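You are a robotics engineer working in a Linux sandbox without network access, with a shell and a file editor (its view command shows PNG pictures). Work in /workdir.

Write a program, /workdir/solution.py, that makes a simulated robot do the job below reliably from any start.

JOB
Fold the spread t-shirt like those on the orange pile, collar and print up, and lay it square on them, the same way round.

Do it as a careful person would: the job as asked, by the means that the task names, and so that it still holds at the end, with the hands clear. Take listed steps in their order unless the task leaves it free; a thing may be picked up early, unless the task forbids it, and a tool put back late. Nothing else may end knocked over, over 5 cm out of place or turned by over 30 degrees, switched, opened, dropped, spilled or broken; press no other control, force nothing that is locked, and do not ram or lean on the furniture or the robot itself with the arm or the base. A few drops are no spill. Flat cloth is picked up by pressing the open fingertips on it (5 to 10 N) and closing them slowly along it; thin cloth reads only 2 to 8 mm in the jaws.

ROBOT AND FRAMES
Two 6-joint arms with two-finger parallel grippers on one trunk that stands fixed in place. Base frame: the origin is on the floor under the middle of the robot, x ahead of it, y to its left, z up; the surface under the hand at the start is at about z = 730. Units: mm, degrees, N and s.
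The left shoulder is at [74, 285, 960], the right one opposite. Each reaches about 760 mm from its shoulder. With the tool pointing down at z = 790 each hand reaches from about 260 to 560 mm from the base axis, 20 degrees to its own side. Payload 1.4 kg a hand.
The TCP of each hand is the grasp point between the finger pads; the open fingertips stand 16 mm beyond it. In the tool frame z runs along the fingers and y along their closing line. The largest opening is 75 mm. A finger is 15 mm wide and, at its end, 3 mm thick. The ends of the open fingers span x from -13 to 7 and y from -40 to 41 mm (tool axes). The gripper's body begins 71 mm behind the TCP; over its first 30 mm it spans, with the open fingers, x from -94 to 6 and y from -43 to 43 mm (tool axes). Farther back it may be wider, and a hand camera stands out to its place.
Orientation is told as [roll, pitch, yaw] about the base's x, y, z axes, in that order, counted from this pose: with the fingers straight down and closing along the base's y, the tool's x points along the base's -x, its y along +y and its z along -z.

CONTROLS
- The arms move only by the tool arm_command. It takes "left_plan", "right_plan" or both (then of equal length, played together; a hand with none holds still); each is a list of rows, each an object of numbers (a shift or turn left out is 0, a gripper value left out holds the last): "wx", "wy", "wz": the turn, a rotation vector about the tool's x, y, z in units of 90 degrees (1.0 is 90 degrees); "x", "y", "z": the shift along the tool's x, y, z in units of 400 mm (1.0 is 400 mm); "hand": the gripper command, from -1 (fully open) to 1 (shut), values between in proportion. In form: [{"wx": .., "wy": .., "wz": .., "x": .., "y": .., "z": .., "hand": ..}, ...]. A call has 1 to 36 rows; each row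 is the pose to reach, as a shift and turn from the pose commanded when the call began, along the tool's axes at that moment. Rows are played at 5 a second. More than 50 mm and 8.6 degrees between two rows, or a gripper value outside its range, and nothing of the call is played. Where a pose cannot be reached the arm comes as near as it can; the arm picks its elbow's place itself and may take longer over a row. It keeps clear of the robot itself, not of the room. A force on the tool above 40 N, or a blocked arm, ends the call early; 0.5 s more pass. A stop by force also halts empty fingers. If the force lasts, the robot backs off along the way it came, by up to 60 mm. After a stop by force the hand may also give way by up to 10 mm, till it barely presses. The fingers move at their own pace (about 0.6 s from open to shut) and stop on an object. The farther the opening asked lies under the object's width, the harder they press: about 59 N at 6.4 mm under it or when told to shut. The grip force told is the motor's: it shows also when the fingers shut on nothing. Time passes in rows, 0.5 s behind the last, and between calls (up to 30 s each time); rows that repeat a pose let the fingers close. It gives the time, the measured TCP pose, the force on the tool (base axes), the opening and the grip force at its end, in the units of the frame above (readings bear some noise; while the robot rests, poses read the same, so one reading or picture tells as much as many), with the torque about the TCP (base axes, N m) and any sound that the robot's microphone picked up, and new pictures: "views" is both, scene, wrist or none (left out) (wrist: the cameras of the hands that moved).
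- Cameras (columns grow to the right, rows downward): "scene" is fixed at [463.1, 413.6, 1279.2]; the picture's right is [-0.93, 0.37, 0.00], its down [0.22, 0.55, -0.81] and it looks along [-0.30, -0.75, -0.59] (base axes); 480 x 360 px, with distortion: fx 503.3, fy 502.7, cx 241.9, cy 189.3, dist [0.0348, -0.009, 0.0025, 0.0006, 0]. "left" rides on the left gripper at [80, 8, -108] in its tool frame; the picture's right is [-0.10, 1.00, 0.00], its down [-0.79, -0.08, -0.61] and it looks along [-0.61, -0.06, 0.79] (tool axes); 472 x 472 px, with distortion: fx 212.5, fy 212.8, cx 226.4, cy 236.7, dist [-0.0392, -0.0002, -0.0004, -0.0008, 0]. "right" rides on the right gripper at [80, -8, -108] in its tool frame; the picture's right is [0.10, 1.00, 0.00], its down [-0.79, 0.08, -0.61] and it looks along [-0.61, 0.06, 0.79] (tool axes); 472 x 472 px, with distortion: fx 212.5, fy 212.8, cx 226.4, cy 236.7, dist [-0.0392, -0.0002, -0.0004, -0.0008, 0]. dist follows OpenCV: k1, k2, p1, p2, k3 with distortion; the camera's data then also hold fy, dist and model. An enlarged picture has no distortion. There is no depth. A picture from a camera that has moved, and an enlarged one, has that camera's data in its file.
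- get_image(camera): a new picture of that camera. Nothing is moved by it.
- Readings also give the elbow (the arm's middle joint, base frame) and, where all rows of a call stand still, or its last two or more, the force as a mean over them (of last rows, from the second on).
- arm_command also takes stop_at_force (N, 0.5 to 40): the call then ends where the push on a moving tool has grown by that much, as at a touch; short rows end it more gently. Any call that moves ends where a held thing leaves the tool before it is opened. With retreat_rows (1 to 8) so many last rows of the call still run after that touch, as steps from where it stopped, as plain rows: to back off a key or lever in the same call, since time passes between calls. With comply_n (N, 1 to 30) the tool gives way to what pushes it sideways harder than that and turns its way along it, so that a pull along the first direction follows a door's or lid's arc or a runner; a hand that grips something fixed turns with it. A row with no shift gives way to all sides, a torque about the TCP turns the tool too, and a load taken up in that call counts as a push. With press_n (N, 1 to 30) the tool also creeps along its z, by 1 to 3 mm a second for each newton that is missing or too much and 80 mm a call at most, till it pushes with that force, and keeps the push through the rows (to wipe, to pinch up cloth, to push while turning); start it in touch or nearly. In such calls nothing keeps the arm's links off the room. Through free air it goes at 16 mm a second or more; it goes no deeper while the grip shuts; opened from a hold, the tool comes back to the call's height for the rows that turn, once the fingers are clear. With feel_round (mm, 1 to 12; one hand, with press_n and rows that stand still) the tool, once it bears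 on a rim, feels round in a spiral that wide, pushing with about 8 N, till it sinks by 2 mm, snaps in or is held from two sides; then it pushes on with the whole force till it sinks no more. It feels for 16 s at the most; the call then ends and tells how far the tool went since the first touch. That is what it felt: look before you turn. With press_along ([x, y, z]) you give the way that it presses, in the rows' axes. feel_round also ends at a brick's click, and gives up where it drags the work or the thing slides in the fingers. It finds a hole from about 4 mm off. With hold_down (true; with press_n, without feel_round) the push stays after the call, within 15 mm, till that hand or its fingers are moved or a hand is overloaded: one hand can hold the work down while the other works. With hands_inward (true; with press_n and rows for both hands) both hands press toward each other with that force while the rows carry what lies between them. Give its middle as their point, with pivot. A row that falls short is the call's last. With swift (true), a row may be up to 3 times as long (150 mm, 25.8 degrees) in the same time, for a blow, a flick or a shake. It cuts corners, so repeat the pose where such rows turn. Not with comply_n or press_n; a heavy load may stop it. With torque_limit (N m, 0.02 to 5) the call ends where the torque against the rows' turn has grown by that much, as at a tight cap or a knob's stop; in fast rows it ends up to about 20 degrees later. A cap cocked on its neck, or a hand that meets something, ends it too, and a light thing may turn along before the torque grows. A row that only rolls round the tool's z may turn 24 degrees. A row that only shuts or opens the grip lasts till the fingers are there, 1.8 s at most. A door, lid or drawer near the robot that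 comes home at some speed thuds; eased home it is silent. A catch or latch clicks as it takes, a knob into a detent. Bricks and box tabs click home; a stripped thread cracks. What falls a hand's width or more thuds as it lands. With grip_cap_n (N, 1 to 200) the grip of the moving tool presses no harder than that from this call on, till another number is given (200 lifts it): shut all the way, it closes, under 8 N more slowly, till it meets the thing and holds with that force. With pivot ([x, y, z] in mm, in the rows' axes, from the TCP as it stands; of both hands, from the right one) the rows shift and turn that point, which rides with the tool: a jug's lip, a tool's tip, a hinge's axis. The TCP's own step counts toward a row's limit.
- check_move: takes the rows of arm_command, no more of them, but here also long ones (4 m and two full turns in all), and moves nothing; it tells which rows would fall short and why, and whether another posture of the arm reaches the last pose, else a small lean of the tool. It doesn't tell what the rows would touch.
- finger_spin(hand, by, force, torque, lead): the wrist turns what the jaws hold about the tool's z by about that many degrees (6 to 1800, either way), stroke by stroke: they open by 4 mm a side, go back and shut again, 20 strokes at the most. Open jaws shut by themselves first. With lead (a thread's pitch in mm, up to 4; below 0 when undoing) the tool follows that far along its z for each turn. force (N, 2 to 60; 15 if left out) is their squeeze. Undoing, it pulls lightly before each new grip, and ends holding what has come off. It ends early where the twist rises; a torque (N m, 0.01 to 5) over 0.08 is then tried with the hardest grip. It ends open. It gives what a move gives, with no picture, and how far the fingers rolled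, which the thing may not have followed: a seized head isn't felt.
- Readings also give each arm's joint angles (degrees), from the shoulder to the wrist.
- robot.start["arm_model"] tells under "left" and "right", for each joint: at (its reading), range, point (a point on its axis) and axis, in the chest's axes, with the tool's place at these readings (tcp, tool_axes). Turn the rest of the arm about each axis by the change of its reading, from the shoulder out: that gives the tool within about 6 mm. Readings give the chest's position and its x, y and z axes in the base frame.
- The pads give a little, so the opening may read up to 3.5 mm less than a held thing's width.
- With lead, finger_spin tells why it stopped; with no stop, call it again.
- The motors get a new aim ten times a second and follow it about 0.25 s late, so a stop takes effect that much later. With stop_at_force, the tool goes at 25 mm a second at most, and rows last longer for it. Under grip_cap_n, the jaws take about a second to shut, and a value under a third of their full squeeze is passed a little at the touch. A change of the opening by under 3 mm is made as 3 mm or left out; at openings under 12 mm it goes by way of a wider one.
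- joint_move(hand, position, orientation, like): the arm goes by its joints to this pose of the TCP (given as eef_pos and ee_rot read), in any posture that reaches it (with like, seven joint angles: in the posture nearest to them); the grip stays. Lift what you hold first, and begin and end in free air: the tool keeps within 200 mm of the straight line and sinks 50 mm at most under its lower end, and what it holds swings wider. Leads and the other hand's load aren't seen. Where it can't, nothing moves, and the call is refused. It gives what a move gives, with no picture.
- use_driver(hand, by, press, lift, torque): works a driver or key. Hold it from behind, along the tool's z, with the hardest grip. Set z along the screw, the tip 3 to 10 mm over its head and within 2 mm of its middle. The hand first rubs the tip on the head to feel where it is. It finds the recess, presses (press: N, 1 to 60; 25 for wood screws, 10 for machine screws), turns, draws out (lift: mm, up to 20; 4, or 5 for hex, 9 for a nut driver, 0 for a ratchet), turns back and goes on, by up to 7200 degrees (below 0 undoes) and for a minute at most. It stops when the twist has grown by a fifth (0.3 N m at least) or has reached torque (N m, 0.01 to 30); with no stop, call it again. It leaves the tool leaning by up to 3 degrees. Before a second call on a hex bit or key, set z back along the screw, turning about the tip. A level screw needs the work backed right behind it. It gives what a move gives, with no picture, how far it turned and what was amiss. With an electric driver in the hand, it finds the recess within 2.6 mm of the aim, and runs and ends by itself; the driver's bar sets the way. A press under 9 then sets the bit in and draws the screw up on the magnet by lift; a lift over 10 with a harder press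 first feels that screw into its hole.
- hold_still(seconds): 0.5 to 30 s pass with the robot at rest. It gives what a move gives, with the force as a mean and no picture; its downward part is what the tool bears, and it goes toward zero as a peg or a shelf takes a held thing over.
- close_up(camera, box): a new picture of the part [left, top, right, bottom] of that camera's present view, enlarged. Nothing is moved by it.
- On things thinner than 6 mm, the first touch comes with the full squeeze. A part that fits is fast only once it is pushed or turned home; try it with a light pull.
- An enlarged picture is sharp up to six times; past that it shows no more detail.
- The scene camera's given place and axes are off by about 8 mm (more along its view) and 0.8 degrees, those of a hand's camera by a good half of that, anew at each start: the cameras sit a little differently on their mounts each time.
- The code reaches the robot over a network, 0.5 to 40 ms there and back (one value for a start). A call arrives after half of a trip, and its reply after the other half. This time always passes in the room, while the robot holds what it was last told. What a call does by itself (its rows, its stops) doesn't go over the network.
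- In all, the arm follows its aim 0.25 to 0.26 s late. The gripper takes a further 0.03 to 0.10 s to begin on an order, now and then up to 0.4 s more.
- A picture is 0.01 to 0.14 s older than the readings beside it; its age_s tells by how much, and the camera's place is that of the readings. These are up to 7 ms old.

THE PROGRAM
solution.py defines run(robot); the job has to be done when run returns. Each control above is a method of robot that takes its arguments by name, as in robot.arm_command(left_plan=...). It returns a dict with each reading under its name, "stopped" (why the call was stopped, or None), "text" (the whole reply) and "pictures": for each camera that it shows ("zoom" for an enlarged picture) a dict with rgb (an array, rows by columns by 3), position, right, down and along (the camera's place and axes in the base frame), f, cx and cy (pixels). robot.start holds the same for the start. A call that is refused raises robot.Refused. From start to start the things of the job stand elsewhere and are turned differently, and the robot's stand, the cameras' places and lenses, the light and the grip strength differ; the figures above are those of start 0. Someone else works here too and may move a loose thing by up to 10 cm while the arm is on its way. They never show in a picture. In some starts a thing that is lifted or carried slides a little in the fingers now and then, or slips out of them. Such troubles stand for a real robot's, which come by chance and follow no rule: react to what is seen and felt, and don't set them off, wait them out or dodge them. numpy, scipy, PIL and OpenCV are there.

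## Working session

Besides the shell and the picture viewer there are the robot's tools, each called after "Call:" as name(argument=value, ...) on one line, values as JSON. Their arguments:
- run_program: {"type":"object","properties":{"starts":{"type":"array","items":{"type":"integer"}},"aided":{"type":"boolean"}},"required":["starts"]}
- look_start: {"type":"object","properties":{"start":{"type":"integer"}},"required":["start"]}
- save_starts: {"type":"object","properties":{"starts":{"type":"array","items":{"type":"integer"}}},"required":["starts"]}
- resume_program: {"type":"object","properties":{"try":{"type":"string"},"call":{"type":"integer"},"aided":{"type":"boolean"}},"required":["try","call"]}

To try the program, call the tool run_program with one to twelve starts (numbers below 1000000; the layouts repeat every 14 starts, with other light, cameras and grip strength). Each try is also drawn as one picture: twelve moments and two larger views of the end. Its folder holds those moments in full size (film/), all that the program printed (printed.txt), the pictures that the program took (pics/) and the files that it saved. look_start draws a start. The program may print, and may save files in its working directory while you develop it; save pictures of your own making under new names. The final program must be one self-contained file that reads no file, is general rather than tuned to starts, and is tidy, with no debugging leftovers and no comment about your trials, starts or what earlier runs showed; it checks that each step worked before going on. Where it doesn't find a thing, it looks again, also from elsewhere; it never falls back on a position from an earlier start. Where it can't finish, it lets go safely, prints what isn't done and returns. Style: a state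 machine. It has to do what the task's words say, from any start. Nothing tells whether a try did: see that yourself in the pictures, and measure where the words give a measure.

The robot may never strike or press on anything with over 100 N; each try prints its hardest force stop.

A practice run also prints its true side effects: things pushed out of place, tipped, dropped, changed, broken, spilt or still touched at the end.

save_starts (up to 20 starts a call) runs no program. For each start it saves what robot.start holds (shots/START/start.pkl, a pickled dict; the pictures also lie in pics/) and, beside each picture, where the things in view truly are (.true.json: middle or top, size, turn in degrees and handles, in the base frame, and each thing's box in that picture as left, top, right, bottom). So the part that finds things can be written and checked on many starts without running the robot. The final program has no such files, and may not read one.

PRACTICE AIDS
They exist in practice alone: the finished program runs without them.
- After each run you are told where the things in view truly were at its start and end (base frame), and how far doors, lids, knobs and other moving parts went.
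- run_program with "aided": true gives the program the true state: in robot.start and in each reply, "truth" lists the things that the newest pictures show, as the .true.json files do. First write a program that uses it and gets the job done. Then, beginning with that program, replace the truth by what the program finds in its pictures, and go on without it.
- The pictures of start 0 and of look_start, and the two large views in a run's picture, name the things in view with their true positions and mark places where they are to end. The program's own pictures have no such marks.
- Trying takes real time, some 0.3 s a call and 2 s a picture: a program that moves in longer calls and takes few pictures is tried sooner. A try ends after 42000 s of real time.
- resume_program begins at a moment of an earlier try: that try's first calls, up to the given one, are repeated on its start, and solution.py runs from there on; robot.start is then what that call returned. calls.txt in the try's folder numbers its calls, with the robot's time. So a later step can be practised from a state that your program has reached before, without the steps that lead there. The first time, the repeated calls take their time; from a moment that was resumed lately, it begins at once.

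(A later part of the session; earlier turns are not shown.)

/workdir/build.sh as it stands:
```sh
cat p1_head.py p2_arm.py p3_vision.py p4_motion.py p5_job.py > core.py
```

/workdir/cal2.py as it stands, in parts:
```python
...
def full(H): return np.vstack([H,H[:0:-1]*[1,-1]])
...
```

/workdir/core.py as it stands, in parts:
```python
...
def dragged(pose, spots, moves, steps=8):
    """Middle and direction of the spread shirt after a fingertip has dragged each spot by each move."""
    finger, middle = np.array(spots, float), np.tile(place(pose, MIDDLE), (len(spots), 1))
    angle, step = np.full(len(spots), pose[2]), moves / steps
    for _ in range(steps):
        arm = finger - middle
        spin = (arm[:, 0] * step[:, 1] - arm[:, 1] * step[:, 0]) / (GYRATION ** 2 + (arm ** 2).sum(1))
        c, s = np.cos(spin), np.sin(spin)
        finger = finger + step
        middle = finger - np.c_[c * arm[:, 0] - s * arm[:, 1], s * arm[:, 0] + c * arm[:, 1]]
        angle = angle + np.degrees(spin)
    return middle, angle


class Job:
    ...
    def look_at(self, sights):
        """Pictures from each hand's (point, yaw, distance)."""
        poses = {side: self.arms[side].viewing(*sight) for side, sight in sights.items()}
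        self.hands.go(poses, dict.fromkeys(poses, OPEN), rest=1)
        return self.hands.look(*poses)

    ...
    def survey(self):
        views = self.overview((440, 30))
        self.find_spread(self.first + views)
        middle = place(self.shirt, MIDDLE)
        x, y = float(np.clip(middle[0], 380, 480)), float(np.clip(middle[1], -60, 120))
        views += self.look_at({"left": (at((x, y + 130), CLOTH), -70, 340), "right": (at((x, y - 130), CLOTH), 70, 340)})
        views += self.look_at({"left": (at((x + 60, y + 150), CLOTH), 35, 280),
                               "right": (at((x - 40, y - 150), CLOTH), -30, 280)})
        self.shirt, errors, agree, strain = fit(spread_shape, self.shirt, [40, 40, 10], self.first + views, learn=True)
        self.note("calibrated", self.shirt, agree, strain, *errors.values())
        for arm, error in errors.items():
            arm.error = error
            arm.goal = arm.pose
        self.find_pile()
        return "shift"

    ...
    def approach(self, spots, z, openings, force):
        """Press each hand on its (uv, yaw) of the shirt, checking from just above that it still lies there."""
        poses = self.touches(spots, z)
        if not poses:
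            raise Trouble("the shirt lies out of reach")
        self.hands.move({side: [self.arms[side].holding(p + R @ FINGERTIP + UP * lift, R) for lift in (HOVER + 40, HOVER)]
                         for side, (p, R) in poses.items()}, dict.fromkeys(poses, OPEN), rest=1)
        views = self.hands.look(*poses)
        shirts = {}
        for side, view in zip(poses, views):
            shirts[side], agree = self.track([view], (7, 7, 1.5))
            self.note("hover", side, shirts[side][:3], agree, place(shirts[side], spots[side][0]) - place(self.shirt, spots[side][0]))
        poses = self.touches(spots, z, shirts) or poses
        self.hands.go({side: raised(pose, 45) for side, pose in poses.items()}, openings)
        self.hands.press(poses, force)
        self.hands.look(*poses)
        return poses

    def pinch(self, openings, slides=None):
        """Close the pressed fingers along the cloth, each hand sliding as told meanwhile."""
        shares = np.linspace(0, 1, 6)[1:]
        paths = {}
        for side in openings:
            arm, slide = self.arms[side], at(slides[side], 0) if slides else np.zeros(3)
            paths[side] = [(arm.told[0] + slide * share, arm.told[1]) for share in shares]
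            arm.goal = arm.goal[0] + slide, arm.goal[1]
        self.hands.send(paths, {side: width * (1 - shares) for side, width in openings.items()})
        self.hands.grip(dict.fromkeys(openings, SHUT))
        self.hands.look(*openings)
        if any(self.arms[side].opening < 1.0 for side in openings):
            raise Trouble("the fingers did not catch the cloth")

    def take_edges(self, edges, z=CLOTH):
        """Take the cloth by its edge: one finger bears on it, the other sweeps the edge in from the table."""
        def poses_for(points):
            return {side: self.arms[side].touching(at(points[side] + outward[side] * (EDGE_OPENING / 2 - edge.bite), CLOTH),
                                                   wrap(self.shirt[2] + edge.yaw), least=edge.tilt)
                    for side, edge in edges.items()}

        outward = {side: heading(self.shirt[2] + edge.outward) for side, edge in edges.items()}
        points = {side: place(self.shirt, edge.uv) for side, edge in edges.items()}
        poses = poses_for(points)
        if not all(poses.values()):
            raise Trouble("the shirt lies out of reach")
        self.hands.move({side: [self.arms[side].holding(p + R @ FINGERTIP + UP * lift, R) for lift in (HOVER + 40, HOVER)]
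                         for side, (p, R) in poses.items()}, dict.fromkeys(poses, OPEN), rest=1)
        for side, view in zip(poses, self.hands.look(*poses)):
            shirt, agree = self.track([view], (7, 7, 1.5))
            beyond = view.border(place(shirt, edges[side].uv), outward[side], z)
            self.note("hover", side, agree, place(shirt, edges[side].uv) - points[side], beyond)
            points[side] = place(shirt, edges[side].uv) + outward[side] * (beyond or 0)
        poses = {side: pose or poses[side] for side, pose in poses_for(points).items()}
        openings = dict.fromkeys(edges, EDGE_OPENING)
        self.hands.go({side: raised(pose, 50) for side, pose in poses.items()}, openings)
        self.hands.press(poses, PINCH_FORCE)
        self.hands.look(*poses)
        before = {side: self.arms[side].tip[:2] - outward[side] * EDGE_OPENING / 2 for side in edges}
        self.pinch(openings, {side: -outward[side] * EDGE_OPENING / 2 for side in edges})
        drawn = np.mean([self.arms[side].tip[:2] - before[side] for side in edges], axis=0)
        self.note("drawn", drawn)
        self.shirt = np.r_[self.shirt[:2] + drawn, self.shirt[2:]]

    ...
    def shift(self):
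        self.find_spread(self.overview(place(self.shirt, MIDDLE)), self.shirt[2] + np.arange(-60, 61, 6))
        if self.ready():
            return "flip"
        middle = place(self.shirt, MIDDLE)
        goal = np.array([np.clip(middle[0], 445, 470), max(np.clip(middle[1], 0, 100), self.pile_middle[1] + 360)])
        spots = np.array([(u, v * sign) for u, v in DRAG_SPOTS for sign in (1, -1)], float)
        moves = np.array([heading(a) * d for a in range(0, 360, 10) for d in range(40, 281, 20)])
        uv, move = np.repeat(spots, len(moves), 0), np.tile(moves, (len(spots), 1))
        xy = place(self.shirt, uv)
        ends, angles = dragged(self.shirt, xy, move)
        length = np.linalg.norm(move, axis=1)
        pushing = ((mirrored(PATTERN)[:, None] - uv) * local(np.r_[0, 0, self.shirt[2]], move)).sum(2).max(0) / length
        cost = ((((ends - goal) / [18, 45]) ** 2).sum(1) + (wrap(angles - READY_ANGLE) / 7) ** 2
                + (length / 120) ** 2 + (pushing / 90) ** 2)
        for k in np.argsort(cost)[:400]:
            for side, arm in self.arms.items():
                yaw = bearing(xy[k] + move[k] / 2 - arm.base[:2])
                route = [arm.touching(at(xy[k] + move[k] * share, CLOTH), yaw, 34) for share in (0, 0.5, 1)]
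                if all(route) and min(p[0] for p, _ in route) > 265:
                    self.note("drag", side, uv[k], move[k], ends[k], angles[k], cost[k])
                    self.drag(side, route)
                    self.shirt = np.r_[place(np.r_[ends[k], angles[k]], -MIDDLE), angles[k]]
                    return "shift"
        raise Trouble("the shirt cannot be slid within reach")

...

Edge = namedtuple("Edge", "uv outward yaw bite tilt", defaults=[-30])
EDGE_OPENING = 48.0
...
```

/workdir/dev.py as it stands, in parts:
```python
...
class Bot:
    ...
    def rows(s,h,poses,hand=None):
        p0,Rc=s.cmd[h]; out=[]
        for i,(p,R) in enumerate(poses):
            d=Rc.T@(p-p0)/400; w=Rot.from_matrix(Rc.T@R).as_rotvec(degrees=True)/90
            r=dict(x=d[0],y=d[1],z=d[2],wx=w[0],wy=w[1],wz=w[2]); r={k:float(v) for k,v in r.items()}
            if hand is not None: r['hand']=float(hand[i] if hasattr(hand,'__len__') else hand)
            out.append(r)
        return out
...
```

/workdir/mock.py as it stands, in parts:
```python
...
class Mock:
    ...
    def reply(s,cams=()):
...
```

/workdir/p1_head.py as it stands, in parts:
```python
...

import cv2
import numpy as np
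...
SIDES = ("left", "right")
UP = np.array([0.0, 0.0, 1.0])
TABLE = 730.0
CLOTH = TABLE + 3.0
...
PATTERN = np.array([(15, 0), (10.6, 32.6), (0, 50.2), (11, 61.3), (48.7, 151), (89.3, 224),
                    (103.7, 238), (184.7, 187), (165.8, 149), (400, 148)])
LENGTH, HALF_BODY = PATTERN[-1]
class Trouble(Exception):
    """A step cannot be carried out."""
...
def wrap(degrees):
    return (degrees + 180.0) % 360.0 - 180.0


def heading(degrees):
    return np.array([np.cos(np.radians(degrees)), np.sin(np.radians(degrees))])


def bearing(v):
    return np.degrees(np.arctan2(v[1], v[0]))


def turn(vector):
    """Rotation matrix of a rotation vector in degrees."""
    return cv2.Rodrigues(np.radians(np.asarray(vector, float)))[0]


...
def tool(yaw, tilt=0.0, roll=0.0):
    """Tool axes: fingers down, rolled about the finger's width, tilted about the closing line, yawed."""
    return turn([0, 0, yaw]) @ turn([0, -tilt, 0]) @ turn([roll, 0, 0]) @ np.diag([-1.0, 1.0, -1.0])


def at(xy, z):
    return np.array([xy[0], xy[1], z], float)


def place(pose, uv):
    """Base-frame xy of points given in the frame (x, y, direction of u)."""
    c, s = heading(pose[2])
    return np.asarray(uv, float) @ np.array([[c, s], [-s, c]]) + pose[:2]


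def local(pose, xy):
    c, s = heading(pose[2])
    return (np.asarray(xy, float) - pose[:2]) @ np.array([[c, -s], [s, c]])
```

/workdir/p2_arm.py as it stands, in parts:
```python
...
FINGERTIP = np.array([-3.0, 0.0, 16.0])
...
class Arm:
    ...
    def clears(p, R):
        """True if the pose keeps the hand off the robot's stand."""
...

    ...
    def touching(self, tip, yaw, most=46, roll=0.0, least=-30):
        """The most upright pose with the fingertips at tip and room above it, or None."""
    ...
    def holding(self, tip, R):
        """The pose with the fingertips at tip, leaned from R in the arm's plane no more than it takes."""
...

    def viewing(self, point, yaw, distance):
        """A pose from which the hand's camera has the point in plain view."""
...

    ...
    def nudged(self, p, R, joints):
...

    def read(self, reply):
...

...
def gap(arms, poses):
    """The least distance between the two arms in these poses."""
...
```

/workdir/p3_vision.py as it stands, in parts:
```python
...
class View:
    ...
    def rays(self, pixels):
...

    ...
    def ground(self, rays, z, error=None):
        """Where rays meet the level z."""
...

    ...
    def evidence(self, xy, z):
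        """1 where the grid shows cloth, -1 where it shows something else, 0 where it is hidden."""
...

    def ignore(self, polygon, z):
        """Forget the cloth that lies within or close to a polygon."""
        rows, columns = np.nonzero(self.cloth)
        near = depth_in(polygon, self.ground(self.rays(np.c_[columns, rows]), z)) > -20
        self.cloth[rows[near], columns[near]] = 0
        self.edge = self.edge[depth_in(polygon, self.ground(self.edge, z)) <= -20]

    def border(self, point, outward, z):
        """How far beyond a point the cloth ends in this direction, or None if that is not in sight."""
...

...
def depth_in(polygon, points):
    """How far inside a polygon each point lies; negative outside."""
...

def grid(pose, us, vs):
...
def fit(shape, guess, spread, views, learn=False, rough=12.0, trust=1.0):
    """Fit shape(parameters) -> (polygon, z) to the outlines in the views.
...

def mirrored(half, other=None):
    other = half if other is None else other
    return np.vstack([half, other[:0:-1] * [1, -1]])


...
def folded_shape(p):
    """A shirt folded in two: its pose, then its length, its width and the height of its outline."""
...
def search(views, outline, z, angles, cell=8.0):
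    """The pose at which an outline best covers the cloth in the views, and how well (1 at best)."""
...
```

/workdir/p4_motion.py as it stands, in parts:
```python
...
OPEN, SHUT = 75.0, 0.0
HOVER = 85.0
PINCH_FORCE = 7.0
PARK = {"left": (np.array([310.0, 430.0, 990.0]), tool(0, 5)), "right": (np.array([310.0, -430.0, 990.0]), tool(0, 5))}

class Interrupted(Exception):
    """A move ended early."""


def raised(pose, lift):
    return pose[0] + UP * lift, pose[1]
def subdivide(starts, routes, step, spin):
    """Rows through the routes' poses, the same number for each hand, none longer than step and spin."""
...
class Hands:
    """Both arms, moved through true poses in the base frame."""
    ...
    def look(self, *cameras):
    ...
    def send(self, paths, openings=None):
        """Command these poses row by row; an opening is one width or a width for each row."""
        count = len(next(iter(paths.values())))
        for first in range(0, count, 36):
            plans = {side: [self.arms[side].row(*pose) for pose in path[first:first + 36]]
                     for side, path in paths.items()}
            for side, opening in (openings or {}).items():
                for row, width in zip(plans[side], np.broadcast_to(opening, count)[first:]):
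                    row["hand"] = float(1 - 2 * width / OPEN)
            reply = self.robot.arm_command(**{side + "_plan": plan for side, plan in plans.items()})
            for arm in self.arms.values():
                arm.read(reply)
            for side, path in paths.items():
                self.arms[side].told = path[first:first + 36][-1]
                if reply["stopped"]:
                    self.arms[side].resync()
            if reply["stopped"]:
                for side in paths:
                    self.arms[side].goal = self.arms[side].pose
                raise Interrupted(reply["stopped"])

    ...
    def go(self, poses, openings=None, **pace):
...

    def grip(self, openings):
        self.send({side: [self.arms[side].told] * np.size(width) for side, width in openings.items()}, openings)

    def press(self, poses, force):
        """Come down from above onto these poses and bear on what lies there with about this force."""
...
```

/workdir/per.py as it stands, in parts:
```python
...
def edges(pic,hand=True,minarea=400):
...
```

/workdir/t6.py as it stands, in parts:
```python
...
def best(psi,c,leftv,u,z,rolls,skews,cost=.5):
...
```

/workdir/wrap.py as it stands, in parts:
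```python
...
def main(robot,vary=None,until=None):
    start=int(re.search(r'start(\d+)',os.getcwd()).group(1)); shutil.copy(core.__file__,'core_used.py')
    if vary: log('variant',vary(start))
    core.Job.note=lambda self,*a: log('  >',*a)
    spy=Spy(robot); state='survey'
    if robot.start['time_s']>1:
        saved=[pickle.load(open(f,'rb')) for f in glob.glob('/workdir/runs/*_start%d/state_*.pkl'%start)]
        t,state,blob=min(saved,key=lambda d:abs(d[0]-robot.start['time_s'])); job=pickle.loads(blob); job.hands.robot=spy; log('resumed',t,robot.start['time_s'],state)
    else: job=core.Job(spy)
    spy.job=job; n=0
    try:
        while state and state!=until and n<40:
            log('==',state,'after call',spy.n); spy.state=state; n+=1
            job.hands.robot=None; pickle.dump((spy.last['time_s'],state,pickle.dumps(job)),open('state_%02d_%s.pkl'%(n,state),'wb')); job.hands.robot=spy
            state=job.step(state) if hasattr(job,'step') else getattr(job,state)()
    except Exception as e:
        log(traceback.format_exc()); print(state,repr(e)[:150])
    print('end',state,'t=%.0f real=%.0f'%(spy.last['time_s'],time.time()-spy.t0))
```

View /workdir/tmp/a.png

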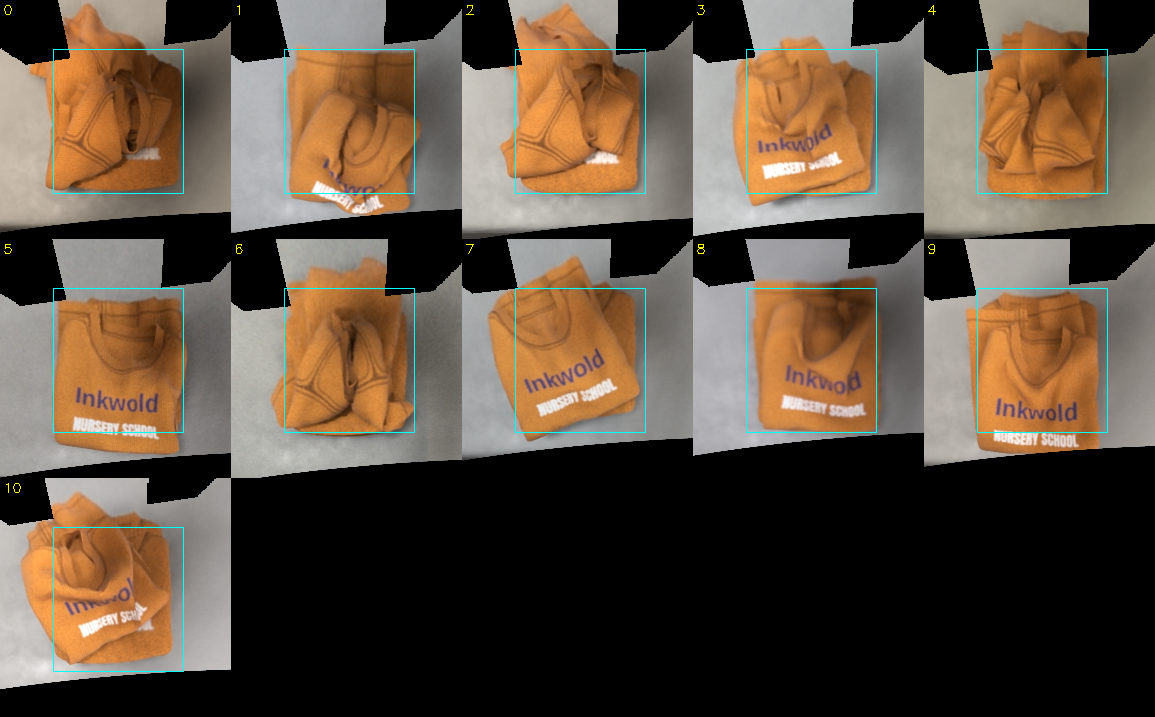

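```bash
cd /workdir && cp p5_job.py tmp/p5_011.py && cp p4_motion.py tmp/p4_011.py && cp p3_vision.py tmp/p3_011.py && python - <<'EOF'
import re
s=open('p3_vision.py').read()
s=s.replace('''def mirrored(half, other=None):''','''def likeness(views, polygon, z, reach=np.inf):
    """How well an outline parts cloth from table in a band along it, within reach of the cameras: 1 at best."""
    low, high = polygon.min(0) - 40, polygon.max(0) + 40
    xy = grid(np.zeros(3), np.arange(low[0], high[0], 7.0), np.arange(low[1], high[1], 7.0))
    depth = depth_in(polygon, xy.reshape(-1, 2)).reshape(xy.shape[:2])
    wanted = np.sign(depth) * ((np.abs(depth) > 10) & (np.abs(depth) < 40))
    votes = np.array([wanted * view.evidence(xy, z) * (np.linalg.norm(xy - view.origin[:2], axis=2) < reach)
                      for view in views])
    return float(np.mean([(side * votes).sum() / max(np.abs(side * votes).sum(), 1) for side in (wanted > 0, wanted < 0)]))


def mirrored(half, other=None):''')
s=s.replace('''        rows, columns = np.nonzero(self.cloth)
        near = depth_in(polygon, self.ground(self.rays(np.c_[columns, rows]), z)) > -20
        self.cloth[rows[near], columns[near]] = 0
''','''        rows, columns = np.nonzero(self.cloth)
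        near = depth_in(polygon, self.ground(self.rays(np.c_[columns, rows]), z)) > -20
        self.cloth[rows[near], columns[near]] = 0
        self.hidden[rows[near], columns[near]] = 1
''')
open('p3_vision.py','w').write(s)
s=open('p4_motion.py').read()
s=s.replace('''class Interrupted(Exception):
    """A move ended early."""


''','')
s=s.replace('raise Interrupted(reply["stopped"])','raise Trouble(reply["stopped"])')
s=re.sub(r'    def settle\(.*?\n\n    def grip','    def grip',s,flags=re.S)
open('p4_motion.py','w').write(s)
EOF
cat > p5_job.py <<'EOF'

# ---------------------------------------------------------------- the job

PILE_TOP = TABLE + 60
SQUARE = np.array([(-1, -1), (1, -1), (1, 1), (-1, 1)]) * 90.0
WIDTH, DEPTH = 166.0, 196.0  # of the folded shirt
FOLD = WIDTH / 2
MIDDLE = np.array([185.0, 0.0])  # of the spread shirt's weight
GYRATION = 140.0
DRAG_SPOTS = [(50, 35), (60, 100), (100, 160), (125, 195), (170, 115), (235, 115), (300, 115), (365, 115), (365, 40)]
READY_ANGLE = 42.0
FLIP_GRIPS = {"left": (368.0, FOLD + 5), "right": (60.0, FOLD + 5)}
FLIP_OPENING, EDGE_OPENING = 50.0, 48.0
WORK_Y, HEM_Y = 75.0, 100.0
HANG = (222.0, 1045.0)
LAY = [(245.0, 1022.0), (400.0, 895.0), (510.0, 785.0), (552.0, 748.0)]

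# A grip on an edge: its place, the edge's outward direction, the hand's yaw, how far in it bites, the hand's least tilt.
Edge = namedtuple("Edge", "uv outward yaw bite tilt", defaults=[-30])
SIDE_EDGES = {"left": Edge(np.array([370.0, HALF_BODY]), 90, 0, 27), "right": Edge(np.array([130.0, 221.4]), 58, -32, 30)}
SIDE_LOOP = {"left": 8.0, "right": 14.0}  # cloth taken up by the fold's round

# Yaw, tilt and roll that keep the hands apart while they hold both shoulders.
RISING = {"left": (-25, 33, -10), "right": (30, 14, 22)}
ALOFT = {"left": (5, 15, -33), "right": (18, 24, 30)}
LANDING = {"left": (3, 20, -30), "right": (20, 28, 30)}
CORNER, LAND, STRETCH, SWEEP = 4.0, 8.0, 0.0, (40.0, 0.0)
DRAW, ARC = (110.0, 308.0), [(185, 105), (120, 90), (60, 55)]
BITE_ROLL, BITE_SLIDE, BITE_DEPTH, LIFT, ROUTE = 40.0, 35.0, 20.0, 140.0, "low"

MOST_DRAGS, MOST_SETBACKS = 7, 5


def attitude(yaw, skew, tilt, roll):
    return tool(yaw + skew, 0, roll) @ turn([0, -tilt, 0])


def dragged(pose, spots, moves, steps=8):
    """Middle and direction of the spread shirt after a fingertip has dragged each spot by each move."""
    finger, middle = np.array(spots, float), np.tile(place(pose, MIDDLE), (len(spots), 1))
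    angle, step = np.full(len(spots), pose[2]), moves / steps
    for _ in range(steps):
        arm = finger - middle
        spin = (arm[:, 0] * step[:, 1] - arm[:, 1] * step[:, 0]) / (GYRATION ** 2 + (arm ** 2).sum(1))
        c, s = np.cos(spin), np.sin(spin)
        finger = finger + step
        middle = finger - np.c_[c * arm[:, 0] - s * arm[:, 1], s * arm[:, 0] + c * arm[:, 1]]
        angle = angle + np.degrees(spin)
    return middle, angle


class Job:
    """The state machine: each state is a method that returns the name of the next."""

    def __init__(self, robot):
        self.hands = Hands(robot)
        self.arms = self.hands.arms
        self.first = self.hands.views(robot.start)
        self.shape, self.shirt = spread_shape, None
        self.pile = self.pile_middle = None
        self.drags = 0

    def note(self, *things):
        pass

    def note_look(self, *cameras):
        pass

    # ------------------------------------------------------------ seeing

    def look_at(self, sights):
        """Pictures from each hand's (point, yaw, distance)."""
        poses = {side: self.arms[side].viewing(*sight) for side, sight in sights.items()}
        self.hands.go(poses, dict.fromkeys(poses, OPEN), rest=1)
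        return self.hands.look(*poses)

    def overview(self, middle, distance=400.0):
        x, y = np.clip(middle, (380, -60), (500, 120))
        return self.look_at({"left": (at((x, y + 150), CLOTH), -10, distance),
                             "right": (at((x, y - 150), CLOTH), 10, distance)}) + self.hands.look("scene")

    def without_pile(self, views):
        for view in views:
            for z in (TABLE, PILE_TOP):
                view.ignore(self.pile_middle + SQUARE, z)
        return views

    def outline(self, shirt=None):
        return self.shape(self.shirt if shirt is None else shirt)

    def middle(self):
        polygon = self.outline()[0]
        return (polygon.min(0) + polygon.max(0)) / 2

    def locate(self, views, spread, swing=18):
        """Find the shirt in the form that it should have by now, and measure that form."""
        guess = self.shirt.copy()
        if likeness(views, *self.outline()) < 0.6:
            form = self.outline(np.r_[0, 0, 0, guess[3:]])
            guess[:3] = search(views, *form, guess[2] + np.arange(-swing, swing + 1, 6))[0]
        shirt = fit(self.shape, guess, spread, views, rough=20.0)[0]
        like = likeness(views, *self.outline(shirt))
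        self.note("located", shirt, like, likeness(views, *self.outline()))
        if like < 0.6:
            raise Trouble("the shirt does not look as it should")
        self.shirt = shirt

    def track(self, view):
        """The shirt's pose as one hand's camera sees it from close by."""
        form = self.shirt[3:]
        self.without_pile([view])
        pose = fit(lambda p: self.shape(np.r_[p, form]), self.shirt[:3], (7, 7, 1.5), [view])[0]
        like = likeness([view], *self.outline(np.r_[pose, form]), reach=280)
        self.note("tracked", view.arm.side, pose - self.shirt[:3], like)
        if like < 0.3:
            raise Trouble("the shirt has been moved")
        return np.r_[pose, form]

    def find_pile(self):
        self.hands.go({"right": PARK["right"]}, {"right": OPEN}, rest=1)
        views = self.hands.look("right", "scene")
        for view in views:
            view.ignore(*self.outline())
        pose, score = search(views, SQUARE, TABLE + 50, range(0, 90, 10))
        self.pile_middle = pose[:2]
        self.note("pile", pose, score)

    def pile_views(self):
        return [view for yaw, distance in ((0, 340), (-50, 270))
                for view in self.look_at({"right": (at(self.pile_middle, PILE_TOP), yaw, distance)})]

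    def measure_pile(self):
        views = self.pile_views()
        for view in views:
            view.ignore(*self.outline())
        form = np.array([187, 166, PILE_TOP - 4])
        pose, score = search(views[:1], folded_shape(np.r_[0, 0, 0, form])[0], form[2], range(0, 360, 10), 6.0)
        middle = place(pose, (form[0] / 2, 0))
        ink = views[0].ink(middle, PILE_TOP)
        angle = pose[2] + 90 * np.round(wrap(bearing(ink - middle) - pose[2]) / 90)
        guess = np.r_[middle - heading(angle) * form[0] / 2, wrap(angle), form]
        self.pile = fit(folded_shape, guess, [20, 20, 10, 10, 10, 2], views)[0]
        self.pile_middle = place(self.pile, (self.pile[3] / 2, 0))
        self.note("pile", self.pile, score, likeness(views, *folded_shape(self.pile)), ink - middle)

    # ------------------------------------------------------------ handling

    def hover(self, poses):
        """Bring the open hands over these poses; returns each one's picture."""
        if not all(poses.values()):
            raise Trouble("the shirt lies out of reach")
        self.hands.move({side: [self.arms[side].holding(p + R @ FINGERTIP + UP * lift, R) for lift in (HOVER + 40, HOVER)]
                         for side, (p, R) in poses.items()}, dict.fromkeys(poses, OPEN), rest=1)
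        return dict(zip(poses, self.hands.look(*poses)))

    def pinch(self, poses, opening, slides):
        """Press the fingertips on the cloth and close them along it, each hand sliding as told meanwhile."""
        self.hands.go({side: raised(pose, 48) for side, pose in poses.items()}, dict.fromkeys(poses, opening))
        self.hands.press(poses, PINCH_FORCE)
        for view in self.without_pile(self.hands.look(*poses)):
            self.note("pressed", likeness([view], *self.outline(), reach=280))
        before = {side: self.arms[side].tip[:2] for side in poses}
        shares = np.linspace(0, 1, 6)[1:]
        paths = {}
        for side in poses:
            arm, slide = self.arms[side], at(slides[side], 0)
            paths[side] = [(arm.told[0] + slide * share, arm.told[1]) for share in shares]
            arm.goal = arm.goal[0] + slide, arm.goal[1]
        self.hands.send(paths, dict.fromkeys(poses, opening * (1 - shares)))
        self.hands.grip(dict.fromkeys(poses, SHUT))
        self.note_look(*poses)
        self.check_hold(poses, "the fingers did not catch the cloth")
        return np.mean([self.arms[side].tip[:2] - before[side] - slides[side] for side in poses], axis=0)

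    def check_hold(self, sides, complaint="the cloth slipped from the fingers"):
        if any(self.arms[side].opening < 1.0 for side in sides):
            raise Trouble(complaint)

    def take_edges(self, edges):
        """Take the cloth by its edge: one finger bears on it, the other sweeps the edge in from the table."""
        def poses_at(points):
            return {side: self.arms[side].touching(at(points[side] + outward[side] * (EDGE_OPENING / 2 - edge.bite), CLOTH),
                                                   wrap(self.shirt[2] + edge.yaw), least=edge.tilt)
                    for side, edge in edges.items()}

        outward = {side: heading(self.shirt[2] + edge.outward) for side, edge in edges.items()}
        points = {side: place(self.shirt, edge.uv) for side, edge in edges.items()}
        poses = poses_at(points)
        for side, view in self.hover(poses).items():
            point = place(self.track(view), edges[side].uv)
            points[side] = point + outward[side] * (view.border(point, outward[side], CLOTH) or 0)
        poses = {side: pose or poses[side] for side, pose in poses_at(points).items()}
        self.shirt[:2] += self.pinch(poses, EDGE_OPENING, {side: -outward[side] * EDGE_OPENING / 2 for side in edges})

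    def release(self, opening, sweep=(0, 0), lift=0.0):
        """Let go with both hands, brush over what was pinched so that it falls flat, and rise."""
        self.check_hold(SIDES)
        self.note_look(*SIDES, "scene")
        self.hands.grip(dict.fromkeys(SIDES, opening))
        goals = {side: arm.goal for side, arm in self.arms.items()}
        self.hands.move({side: [self.arms[side].holding(p + R @ FINGERTIP + at(np.multiply(sweep, share), z), R)
                                for share, z in ((0.5, lift), (1, lift), (1.1, 35), (0.5, 110))]
                         for side, (p, R) in goals.items()}, step=28.0)

    def drag(self, side, route):
        other = SIDES[side == "left"]
        self.hands.go({side: raised(route[0], HOVER), other: PARK[other]}, {side: SHUT})
        self.hands.press({side: route[0]}, 4.0)
        arm = self.arms[side]
        depth = arm.told[0][2] - arm.nudged(*route[0], -arm.error[:6])[0][2]
        told = [arm.nudged(*raised(pose, depth), -arm.error[:6]) for pose in route[1:]]
        self.hands.send(subdivide({side: arm.told}, {side: told}, 22.0, 7.5))
        arm.goal = route[-1]
        self.hands.go({side: raised(route[-1], HOVER)}, step=35.0)

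    def flip_poses(self, shirts):
        return {side: self.arms[side].touching(at(place(shirt, FLIP_GRIPS[side]), CLOTH), wrap(shirt[2]))
                for side, shirt in shirts.items()}

    def ready_to_flip(self):
        poses = self.flip_poses(dict.fromkeys(SIDES, self.shirt))
        return all(poses.values()) and gap(self.arms, poses) > 45 and all(R[2, 2] < -0.92 for _, R in poses.values())

    def bite(self):
        """Slide one finger under the fold of the halved shirt and close the other on it from above."""
        arm, yaw, out = self.arms["right"], self.shirt[2] + 90, heading(self.shirt[2])
        across = tool(yaw, 0, BITE_ROLL)[:, 1] * OPEN / 2
        pose = arm.touching(at(place(self.shirt, (self.shirt[3] + 15, 0)), TABLE + 1) + across, yaw, roll=BITE_ROLL)
        self.track(self.hover({"right": pose})["right"])
        self.hands.go({"right": raised(pose, 45)})
        self.hands.press({"right": pose}, 3.0)
        self.note_look("right")
        self.hands.send({"right": [(arm.told[0] - at(out, 0) * BITE_SLIDE * share, arm.told[1]) for share in (0.33, 0.66, 1)]})
        shares = np.linspace(0, 1, 7)[1:]
        self.hands.send({"right": [(arm.told[0] - across * (1, 1, 0.5) * share, arm.told[1]) for share in shares]},
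                        {"right": OPEN * (1 - shares)})
        self.hands.grip({"right": SHUT})
        self.note_look("right")
        arm.goal = arm.pose
        self.check_hold(["right"], "the fingers did not catch the fold")

    # ------------------------------------------------------------ states

    def survey(self):
        views = self.overview((440, 30))
        pose, score = search(self.first + views, mirrored(PATTERN), CLOTH, range(-180, 180, 6))
        self.shirt = fit(spread_shape, pose, [40, 40, 10], self.first + views, rough=20.0)[0]
        self.note("spread", self.shirt, score, likeness(views, *self.outline()))
        x, y = np.clip(place(self.shirt, MIDDLE), (380, -60), (480, 120))
        views += self.look_at({"left": (at((x, y + 130), CLOTH), -70, 340), "right": (at((x, y - 130), CLOTH), 70, 340)})
        views += self.look_at({"left": (at((x + 60, y + 150), CLOTH), 35, 280),
                               "right": (at((x - 40, y - 150), CLOTH), -30, 280)})
        self.shirt, errors, agree, strain = fit(spread_shape, self.shirt, [40, 40, 10], self.first + views, learn=True)
        self.note("calibrated", self.shirt, agree, strain, *errors.values())
        for arm, error in errors.items():
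            arm.error = error
            arm.goal = arm.pose
        self.find_pile()
        return "shift"

    def shift(self):
        self.locate(self.without_pile(self.overview(self.middle())), [40, 40, 10], swing=60)
        if self.ready_to_flip():
            return "flip"
        middle = place(self.shirt, MIDDLE)
        goal = np.array([np.clip(middle[0], 445, 470), max(np.clip(middle[1], 0, 100), self.pile_middle[1] + 360)])
        spots = np.array([(u, v * sign) for u, v in DRAG_SPOTS for sign in (1, -1)], float)
        moves = np.array([heading(a) * d for a in range(0, 360, 10) for d in range(40, 281, 20)])
        uv, move = np.repeat(spots, len(moves), 0), np.tile(moves, (len(spots), 1))
        xy = place(self.shirt, uv)
        ends, angles = dragged(self.shirt, xy, move)
        length = np.linalg.norm(move, axis=1)
        pushing = ((mirrored(PATTERN)[:, None] - uv) * local(np.r_[0, 0, self.shirt[2]], move)).sum(2).max(0) / length
        cost = ((((ends - goal) / [18, 45]) ** 2).sum(1) + (wrap(angles - READY_ANGLE) / 7) ** 2
                + (length / 120) ** 2 + (pushing / 90) ** 2)
        self.drags += 1
        for k in np.argsort(cost)[:400 if self.drags <= MOST_DRAGS else 0]:
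            for side, arm in self.arms.items():
                yaw = bearing(xy[k] + move[k] / 2 - arm.base[:2])
                route = [arm.touching(at(xy[k] + move[k] * share, CLOTH), yaw, 34) for share in (0, 0.5, 1)]
                if all(route) and min(p[0] for p, _ in route) > 265:
                    self.note("drag", side, uv[k], move[k], ends[k], angles[k], cost[k])
                    self.drag(side, route)
                    self.shirt = np.r_[place(np.r_[ends[k], angles[k]], -MIDDLE), angles[k]]
                    return "shift"
        raise Trouble("the shirt cannot be slid within reach")

    def flip(self):
        poses = self.flip_poses(dict.fromkeys(SIDES, self.shirt))
        closer = self.flip_poses({side: self.track(view) for side, view in self.hover(poses).items()})
        self.pinch({side: closer[side] or poses[side] for side in SIDES}, FLIP_OPENING, dict.fromkeys(SIDES, (0, 0)))
        left, right = (self.arms[side].tip[:2] for side in SIDES)
        middle, angle, half = (left + right) / 2, bearing(left - right), np.linalg.norm(left - right) / 2 + 1.5

        def follow(stations, **pace):
            self.hands.move({side: [self.arms[side].holding(at(xy + sign * half * heading(yaw), z), tool(yaw))
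                                    for xy, z, yaw in stations] for side, sign in zip(SIDES, (1, -1))}, **pace)
            self.check_hold(SIDES)

        hang = np.array([HANG[0], WORK_Y])
        follow([(middle, 790, angle)], step=25.0)
        follow([(middle + (hang - middle) * share, z, angle + (90 - angle) * spun)
                for share, z, spun in ((0, 900, 0.2), (0.2, 1000, 0.6), (0.5, HANG[1], 0.9), (1, HANG[1], 1))], step=32.0, rest=2)
        self.note_look("scene")
        follow([(np.array([x, WORK_Y]), z, 90) for x, z in LAY], step=27.0)
        self.release(45.0, lift=10.0)
        self.shape = flipped_shape
        self.shirt = np.array([LAY[-1][0] + 27 - FOLD, WORK_Y - 215, 90, FOLD, FOLD])
        return "side"

    def side(self):
        self.locate(self.without_pile(self.overview((400, self.middle()[1]))), [30, 30, 8, 15, 15])
        top, bottom = WIDTH - self.shirt[3], WIDTH - 4 - self.shirt[4]
        self.take_edges(SIDE_EDGES)
        routes = {}
        for side, edge in SIDE_EDGES.items():
            u, v = edge.uv - heading(edge.outward) * edge.bite
            fold = top + (bottom - top) * u / LENGTH + SIDE_LOOP[side]
            routes[side] = [self.arms[side].holding(
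                at(place(self.shirt, (u, fold + (v - fold) * np.cos(a))), CLOTH + 14 * a / np.pi + max(v - fold, 35) * 0.75 * np.sin(a)),
                tool(self.shirt[2] + edge.yaw * np.cos(a))) for a in np.radians([40, 65, 90, 115, 140, 160, 180])]
        self.hands.move(routes, step=25.0)
        self.release(36.0, heading(self.shirt[2] - 90) * SWEEP[0], SWEEP[1])
        self.shape, self.shirt = strip_shape, np.r_[self.shirt, top, bottom]
        return "halve"

    def halve(self):
        self.locate(self.without_pile(self.overview(self.middle())), [20, 20, 5, 8, 8, 20, 20])
        top, bottom = (self.shirt[5:7] - self.shirt[3:5]) / 2
        width = self.shirt[3:7].sum() / 2
        self.take_edges({"left": Edge(np.array([20.0, self.shirt[5] - CORNER]), 150, -120, 30, 32),
                         "right": Edge(np.array([20.0, CORNER - self.shirt[3]]), 220, -50, 30, 8)})
        across = {side: local(self.shirt, self.arms[side].tip[:2])[1] - top + STRETCH * sign for side, sign in zip(SIDES, (1, -1))}
        line = np.r_[place(self.shirt, (0, top)), self.shirt[2] + np.degrees((bottom - top) / LENGTH)]
        hem = (HEM_Y - line[1]) / heading(line[2])[1]

        def follow(stations, **pace):
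            self.hands.move({side: [self.arms[side].holding(at(place(line, (u, across[side])), CLOTH + height),
                                                            attitude(line[2] - 90, *attitudes[side]))
                                    for u, height, attitudes in stations] for side in SIDES}, **pace)
            self.check_hold(SIDES)

        lift, span = DRAW
        follow([(28, 35, RISING), ((30 + hem - span) / 2, lift * 0.75, ALOFT), (hem - span, lift, ALOFT)], step=25.0, rest=1)
        self.note_look("left", "right", "scene")
        follow([(hem - back, height, ALOFT) for back, height in ARC] + [(hem - LAND, 20, LANDING)], step=25.0)
        self.release(36.0, heading(line[2]) * SWEEP[0], SWEEP[1])
        self.shape = folded_shape
        self.shirt = np.r_[place(line, (hem + 38 - LAND, 0)), line[2] - 180, DEPTH, width + 4, CLOTH + 12]
        self.hands.go({"left": self.arms["left"].holding(self.arms["left"].tip + (0, 150, 60), tool(-10))})
        self.hands.go({"left": PARK["left"]})
        return "carry"

    def carry(self):
        self.measure_pile()
        views = [view for yaw, ahead in ((0, 0), (45, 40))
                 for view in self.look_at({"right": (at(place(self.shirt, (DEPTH / 2 + ahead, 0)), CLOTH), yaw, 290)})]
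        self.locate(self.without_pile(views), [20, 20, 2.5, 12, 8, 1])
        self.bite()
        arm = self.arms["right"]
        start, yaw, spin = arm.tip[:2], self.shirt[2] + 90, wrap(self.pile[2] - self.shirt[2])
        out, (u, v) = heading(self.shirt[2]), local(self.shirt, start)
        self.note("bite", self.shirt[3] - u, v)
        end = (self.pile[3] + self.shirt[3]) / 2 - BITE_DEPTH
        if ROUTE == "low":
            route = [(start + out * 25, 25, 0), (place(self.pile, (-105, -160)), 35, 0.1), (place(self.pile, (-125, -50)), 50, 0.55),
                     (place(self.pile, (-90, v)), LIFT * 0.8, 0.95), (place(self.pile, (-20, v)), LIFT, 1)]
            lay = [(40, LIFT - 62), (110, 38), (end - 20, 24), (end, 18)]
        else:
            route = [(start + out * 10, 40, 0), (start + out * 10, LIFT, 0.1), (place(self.pile, (-65, -170)), LIFT, 0.85),
                     (place(self.pile, (-60, v)), LIFT, 1)]
            lay = [(0, LIFT - 60), (0.38 * end, (LIFT - 60) * 0.8), (0.7 * end, 55), (0.88 * end, 32), (end, 18)]
        self.hands.move({"right": [arm.holding(at(xy, TABLE + z), tool(yaw + spin * share, 0, BITE_ROLL)) for xy, z, share in route]},
                        step=28.0)
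        self.check_hold(["right"])
        self.note_look("scene", "right")

        def laying(along, z):
            tip = at(place(self.pile, (along, v)), PILE_TOP + z)
            for roll in np.arange(BITE_ROLL, -21, -5):
                R = tool(yaw + spin, 0, roll)
                if arm.clears(tip - R @ FINGERTIP, R):
                    break
            return arm.holding(tip, R)

        self.hands.move({"right": [laying(*point) for point in lay]}, step=20.0)
        self.note_look("right")
        self.hands.grip({"right": 40.0})
        self.hands.move({"right": [laying(end + 22, 32), laying(end + 40, 65), laying(end + 40, 130)]}, step=20.0)
        return "inspect"

    def inspect(self):
        views = self.pile_views()
        laid = fit(folded_shape, np.r_[self.pile[:5], PILE_TOP + 12], [20, 20, 8, 15, 15, 1], views, rough=20.0)[0]
        self.note("laid", laid - self.pile, likeness(views, *folded_shape(laid)))
        self.note_look("scene")
        return None


def run(robot):
    job, state = Job(robot), "survey"
    while state:
        state = getattr(job, state)()
EOF
sed -i 's/^import cv2$/import cv2/' p1_head.py
sed -i "s/    core.Job.note=lambda self,\*a: log('  >',\*a)/    core.Job.note=lambda self,*a: log('  >',*a); core.Job.note_look=lambda self,*c: self.hands.look(*c)/" wrap.py
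cat > solution.py <<'EOF'
import sys; sys.path.insert(0,'/workdir')
import wrap, core
LOW=dict(DRAW=(80.,335.),ARC=[(250,85),(185,85),(120,72),(60,48)])
MID=dict(DRAW=(110.,308.),ARC=[(230,125),(170,125),(115,100),(60,60)])
V={0:dict(),1:dict(LOW,LIFT=130),2:dict(LIFT=150,STRETCH=4),3:dict(ROUTE='high',LIFT=150,SWEEP=(40,-5)),4:dict(LOW,STRETCH=4,SWEEP=(40,-5)),5:dict(MID,LIFT=130,SWEEP=(30,4)),
   6:dict(LIFT=130,STRETCH=4,SWEEP=(50,0)),7:dict(MID,ROUTE='high',LIFT=140),8:dict(LOW,LIFT=150,CORNER=9),9:dict(LIFT=120,SWEEP=(40,-5),CORNER=0),10:dict(LOW,ROUTE='high',LIFT=150,STRETCH=4),11:dict(MID,LIFT=150,STRETCH=4)}
D={k:getattr(core,k) for v in V.values() for k in v}
def vary(s):
    v=V.get(s%14,{})
    for k,x in {**D,**v}.items(): setattr(core,k,x)
    return {k:x for k,x in v.items()}
def run(robot): wrap.main(robot,vary)
EOF
sh build.sh; VARY=1 timeout 560 python mock.py q 0 1 2 3 4 5 6 > tmp/m1.txt 2>&1 & VARY=1 timeout 560 python mock.py q 7 8 9 10 11 12 13 > tmp/m2.txt 2>&1; wait; cat tmp/m1.txt tmp/m2.txt
```

```text
0 t=131 calls 75 pics 40 survey:46 shift:160 flip:75 side:54 halve:19 carry:301 inspect:536
1 t=130 calls 76 pics 40 survey:62 shift:171 flip:80 side:55 halve:14 carry:302 inspect:479
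2 t=128 calls 74 pics 40 survey:48 shift:163 flip:81 side:59 halve:14 carry:304 inspect:375
3 t=128 calls 74 pics 40 survey:73 shift:173 flip:75 side:57 halve:17 carry:303 inspect:486
4 t=131 calls 76 pics 40 survey:46 shift:162 flip:65 side:55 halve:19 carry:303 inspect:496
5 t=127 calls 73 pics 40 survey:74 shift:172 flip:77 side:56 halve:17 carry:303 inspect:475
6 t=128 calls 75 pics 40 survey:82 shift:174 flip:54 side:57 halve:23 carry:303 inspect:489
7 t=132 calls 76 pics 40 survey:54 shift:168 flip:77 side:57 halve:13 carry:302 inspect:405
8 t=140 calls 83 pics 43 survey:55 shift:128 flip:76 side:54 halve:8 carry:301 inspect:464
9 t=129 calls 74 pics 40 survey:46 shift:164 flip:87 side:57 halve:16 carry:305 inspect:503
10 t=132 calls 78 pics 40 survey:60 shift:169 flip:89 side:56 halve:15 carry:301 inspect:535
11 t=142 calls 84 pics 43 survey:67 shift:170 flip:103 side:55 halve:18 carry:299 inspect:436
12 t=132 calls 77 pics 40 survey:43 shift:163 flip:67 side:55 halve:17 carry:301 inspect:449
13 t=131 calls 77 pics 40 survey:40 shift:155 flip:81 side:56 halve:18 carry:301 inspect:504
```

```bash
cd /workdir && VARY=1 GAP=halve python mock.py q 1 | awk '$3<45' | cut -c1-110 | head -40
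```

```text
41 4 32 [([429.0, 40.0, 934.0], 23), ([514.0, -119.0, 934.0], 19)]
41 5 30 [([426.0, 4.0, 919.0], 25), ([528.0, -119.0, 919.0], 20)]
41 6 27 [([422.0, -33.0, 905.0], 27), ([542.0, -119.0, 905.0], 21)]
41 7 28 [([419.0, -69.0, 890.0], 29), ([556.0, -119.0, 890.0], 22)]
41 8 34 [([416.0, -106.0, 875.0], 32), ([570.0, -120.0, 875.0], 23)]
41 9 37 [([416.0, -105.0, 835.0], 32), ([571.0, -119.0, 836.0], 21)]
41 10 37 [([416.0, -105.0, 835.0], 32), ([571.0, -119.0, 836.0], 21)]
42 0 40 [([418.0, -102.0, 798.0], 32), ([573.0, -120.0, 799.0], 20)]
43 0 40 [([418.0, -103.0, 775.0], 32), ([573.0, -120.0, 776.0], 20)]
44 0 40 [([418.0, -103.0, 762.0], 32), ([573.0, -120.0, 763.0], 20)]
45 0 40 [([418.0, -103.0, 753.0], 32), ([573.0, -120.0, 754.0], 20)]
45 1 40 [([414.0, -98.0, 745.0], 30), ([568.0, -121.0, 747.0], 19)]
45 2 40 [([411.0, -94.0, 738.0], 29), ([564.0, -123.0, 740.0], 18)]
45 3 40 [([407.0, -90.0, 730.0], 28), ([560.0, -124.0, 732.0], 17)]
45 4 40 [([403.0, -86.0, 722.0], 27), ([556.0, -126.0, 725.0], 16)]
46 0 40 [([407.0, -90.0, 728.0], 28), ([560.0, -124.0, 731.0], 16)]
46 1 40 [([410.0, -94.0, 735.0], 29), ([563.0, -123.0, 737.0], 17)]
47 0 39 [([414.0, -98.0, 743.0], 30), ([568.0, -122.0, 744.0], 18)]
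48 0 40 [([410.0, -93.0, 734.0], 29), ([564.0, -123.0, 738.0], 17)]
49 0 35 [([412.0, -89.0, 734.0], 29), ([561.0, -119.0, 738.0], 17)]
49 1 29 [([415.0, -85.0, 734.0], 29), ([558.0, -116.0, 738.0], 17)]
49 2 24 [([417.0, -81.0, 734.0], 29), ([554.0, -112.0, 738.0], 17)]
49 3 19 [([419.0, -77.0, 734.0], 29), ([551.0, -108.0, 738.0], 17)]
49 4 14 [([422.0, -73.0, 734.0], 29), ([548.0, -105.0, 738.0], 17)]
50 0 14 [([422.0, -73.0, 734.0], 29), ([548.0, -105.0, 738.0], 17)]
51 0 21 [([428.0, -87.0, 758.0], 32), ([556.0, -106.0, 759.0], 20)]
51 1 27 [([426.0, -91.0, 765.0], 33), ([554.0, -110.0, 767.0], 22)]
51 2 30 [([424.0, -96.0, 772.0], 33), ([552.0, -115.0, 774.0], 24)]
51 3 35 [([422.0, -101.0, 780.0], 34), ([550.0, -119.0, 782.0], 27)]
51 4 31 [([422.0, -113.0, 785.0], 34), ([550.0, -131.0, 787.0], 29)]
51 5 29 [([422.0, -125.0, 790.0], 34), ([549.0, -144.0, 791.0], 31)]
51 6 31 [([422.0, -138.0, 795.0], 34), ([548.0, -156.0, 796.0], 33)]
51 7 35 [([423.0, -150.0, 800.0], 35), ([548.0, -169.0, 800.0], 35)]
51 8 38 [([423.0, -162.0, 806.0], 36), ([547.0, -181.0, 805.0], 37)]
51 9 39 [([423.0, -183.0, 812.0], 36), ([547.0, -203.0, 812.0], 37)]
51 10 40 [([423.0, -205.0, 819.0], 37), ([547.0, -224.0, 818.0], 37)]
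51 11 41 [([423.0, -226.0, 825.0], 38), ([546.0, -245.0, 825.0], 37)]
51 12 41 [([423.0, -226.0, 825.0], 38), ([546.0, -245.0, 825.0], 37)]
52 0 40 [([423.0, -205.0, 827.0], 37), ([547.0, -224.0, 826.0], 37)]
52 1 39 [([423.0, -183.0, 828.0], 37), ([547.0, -203.0, 827.0], 37)]
```

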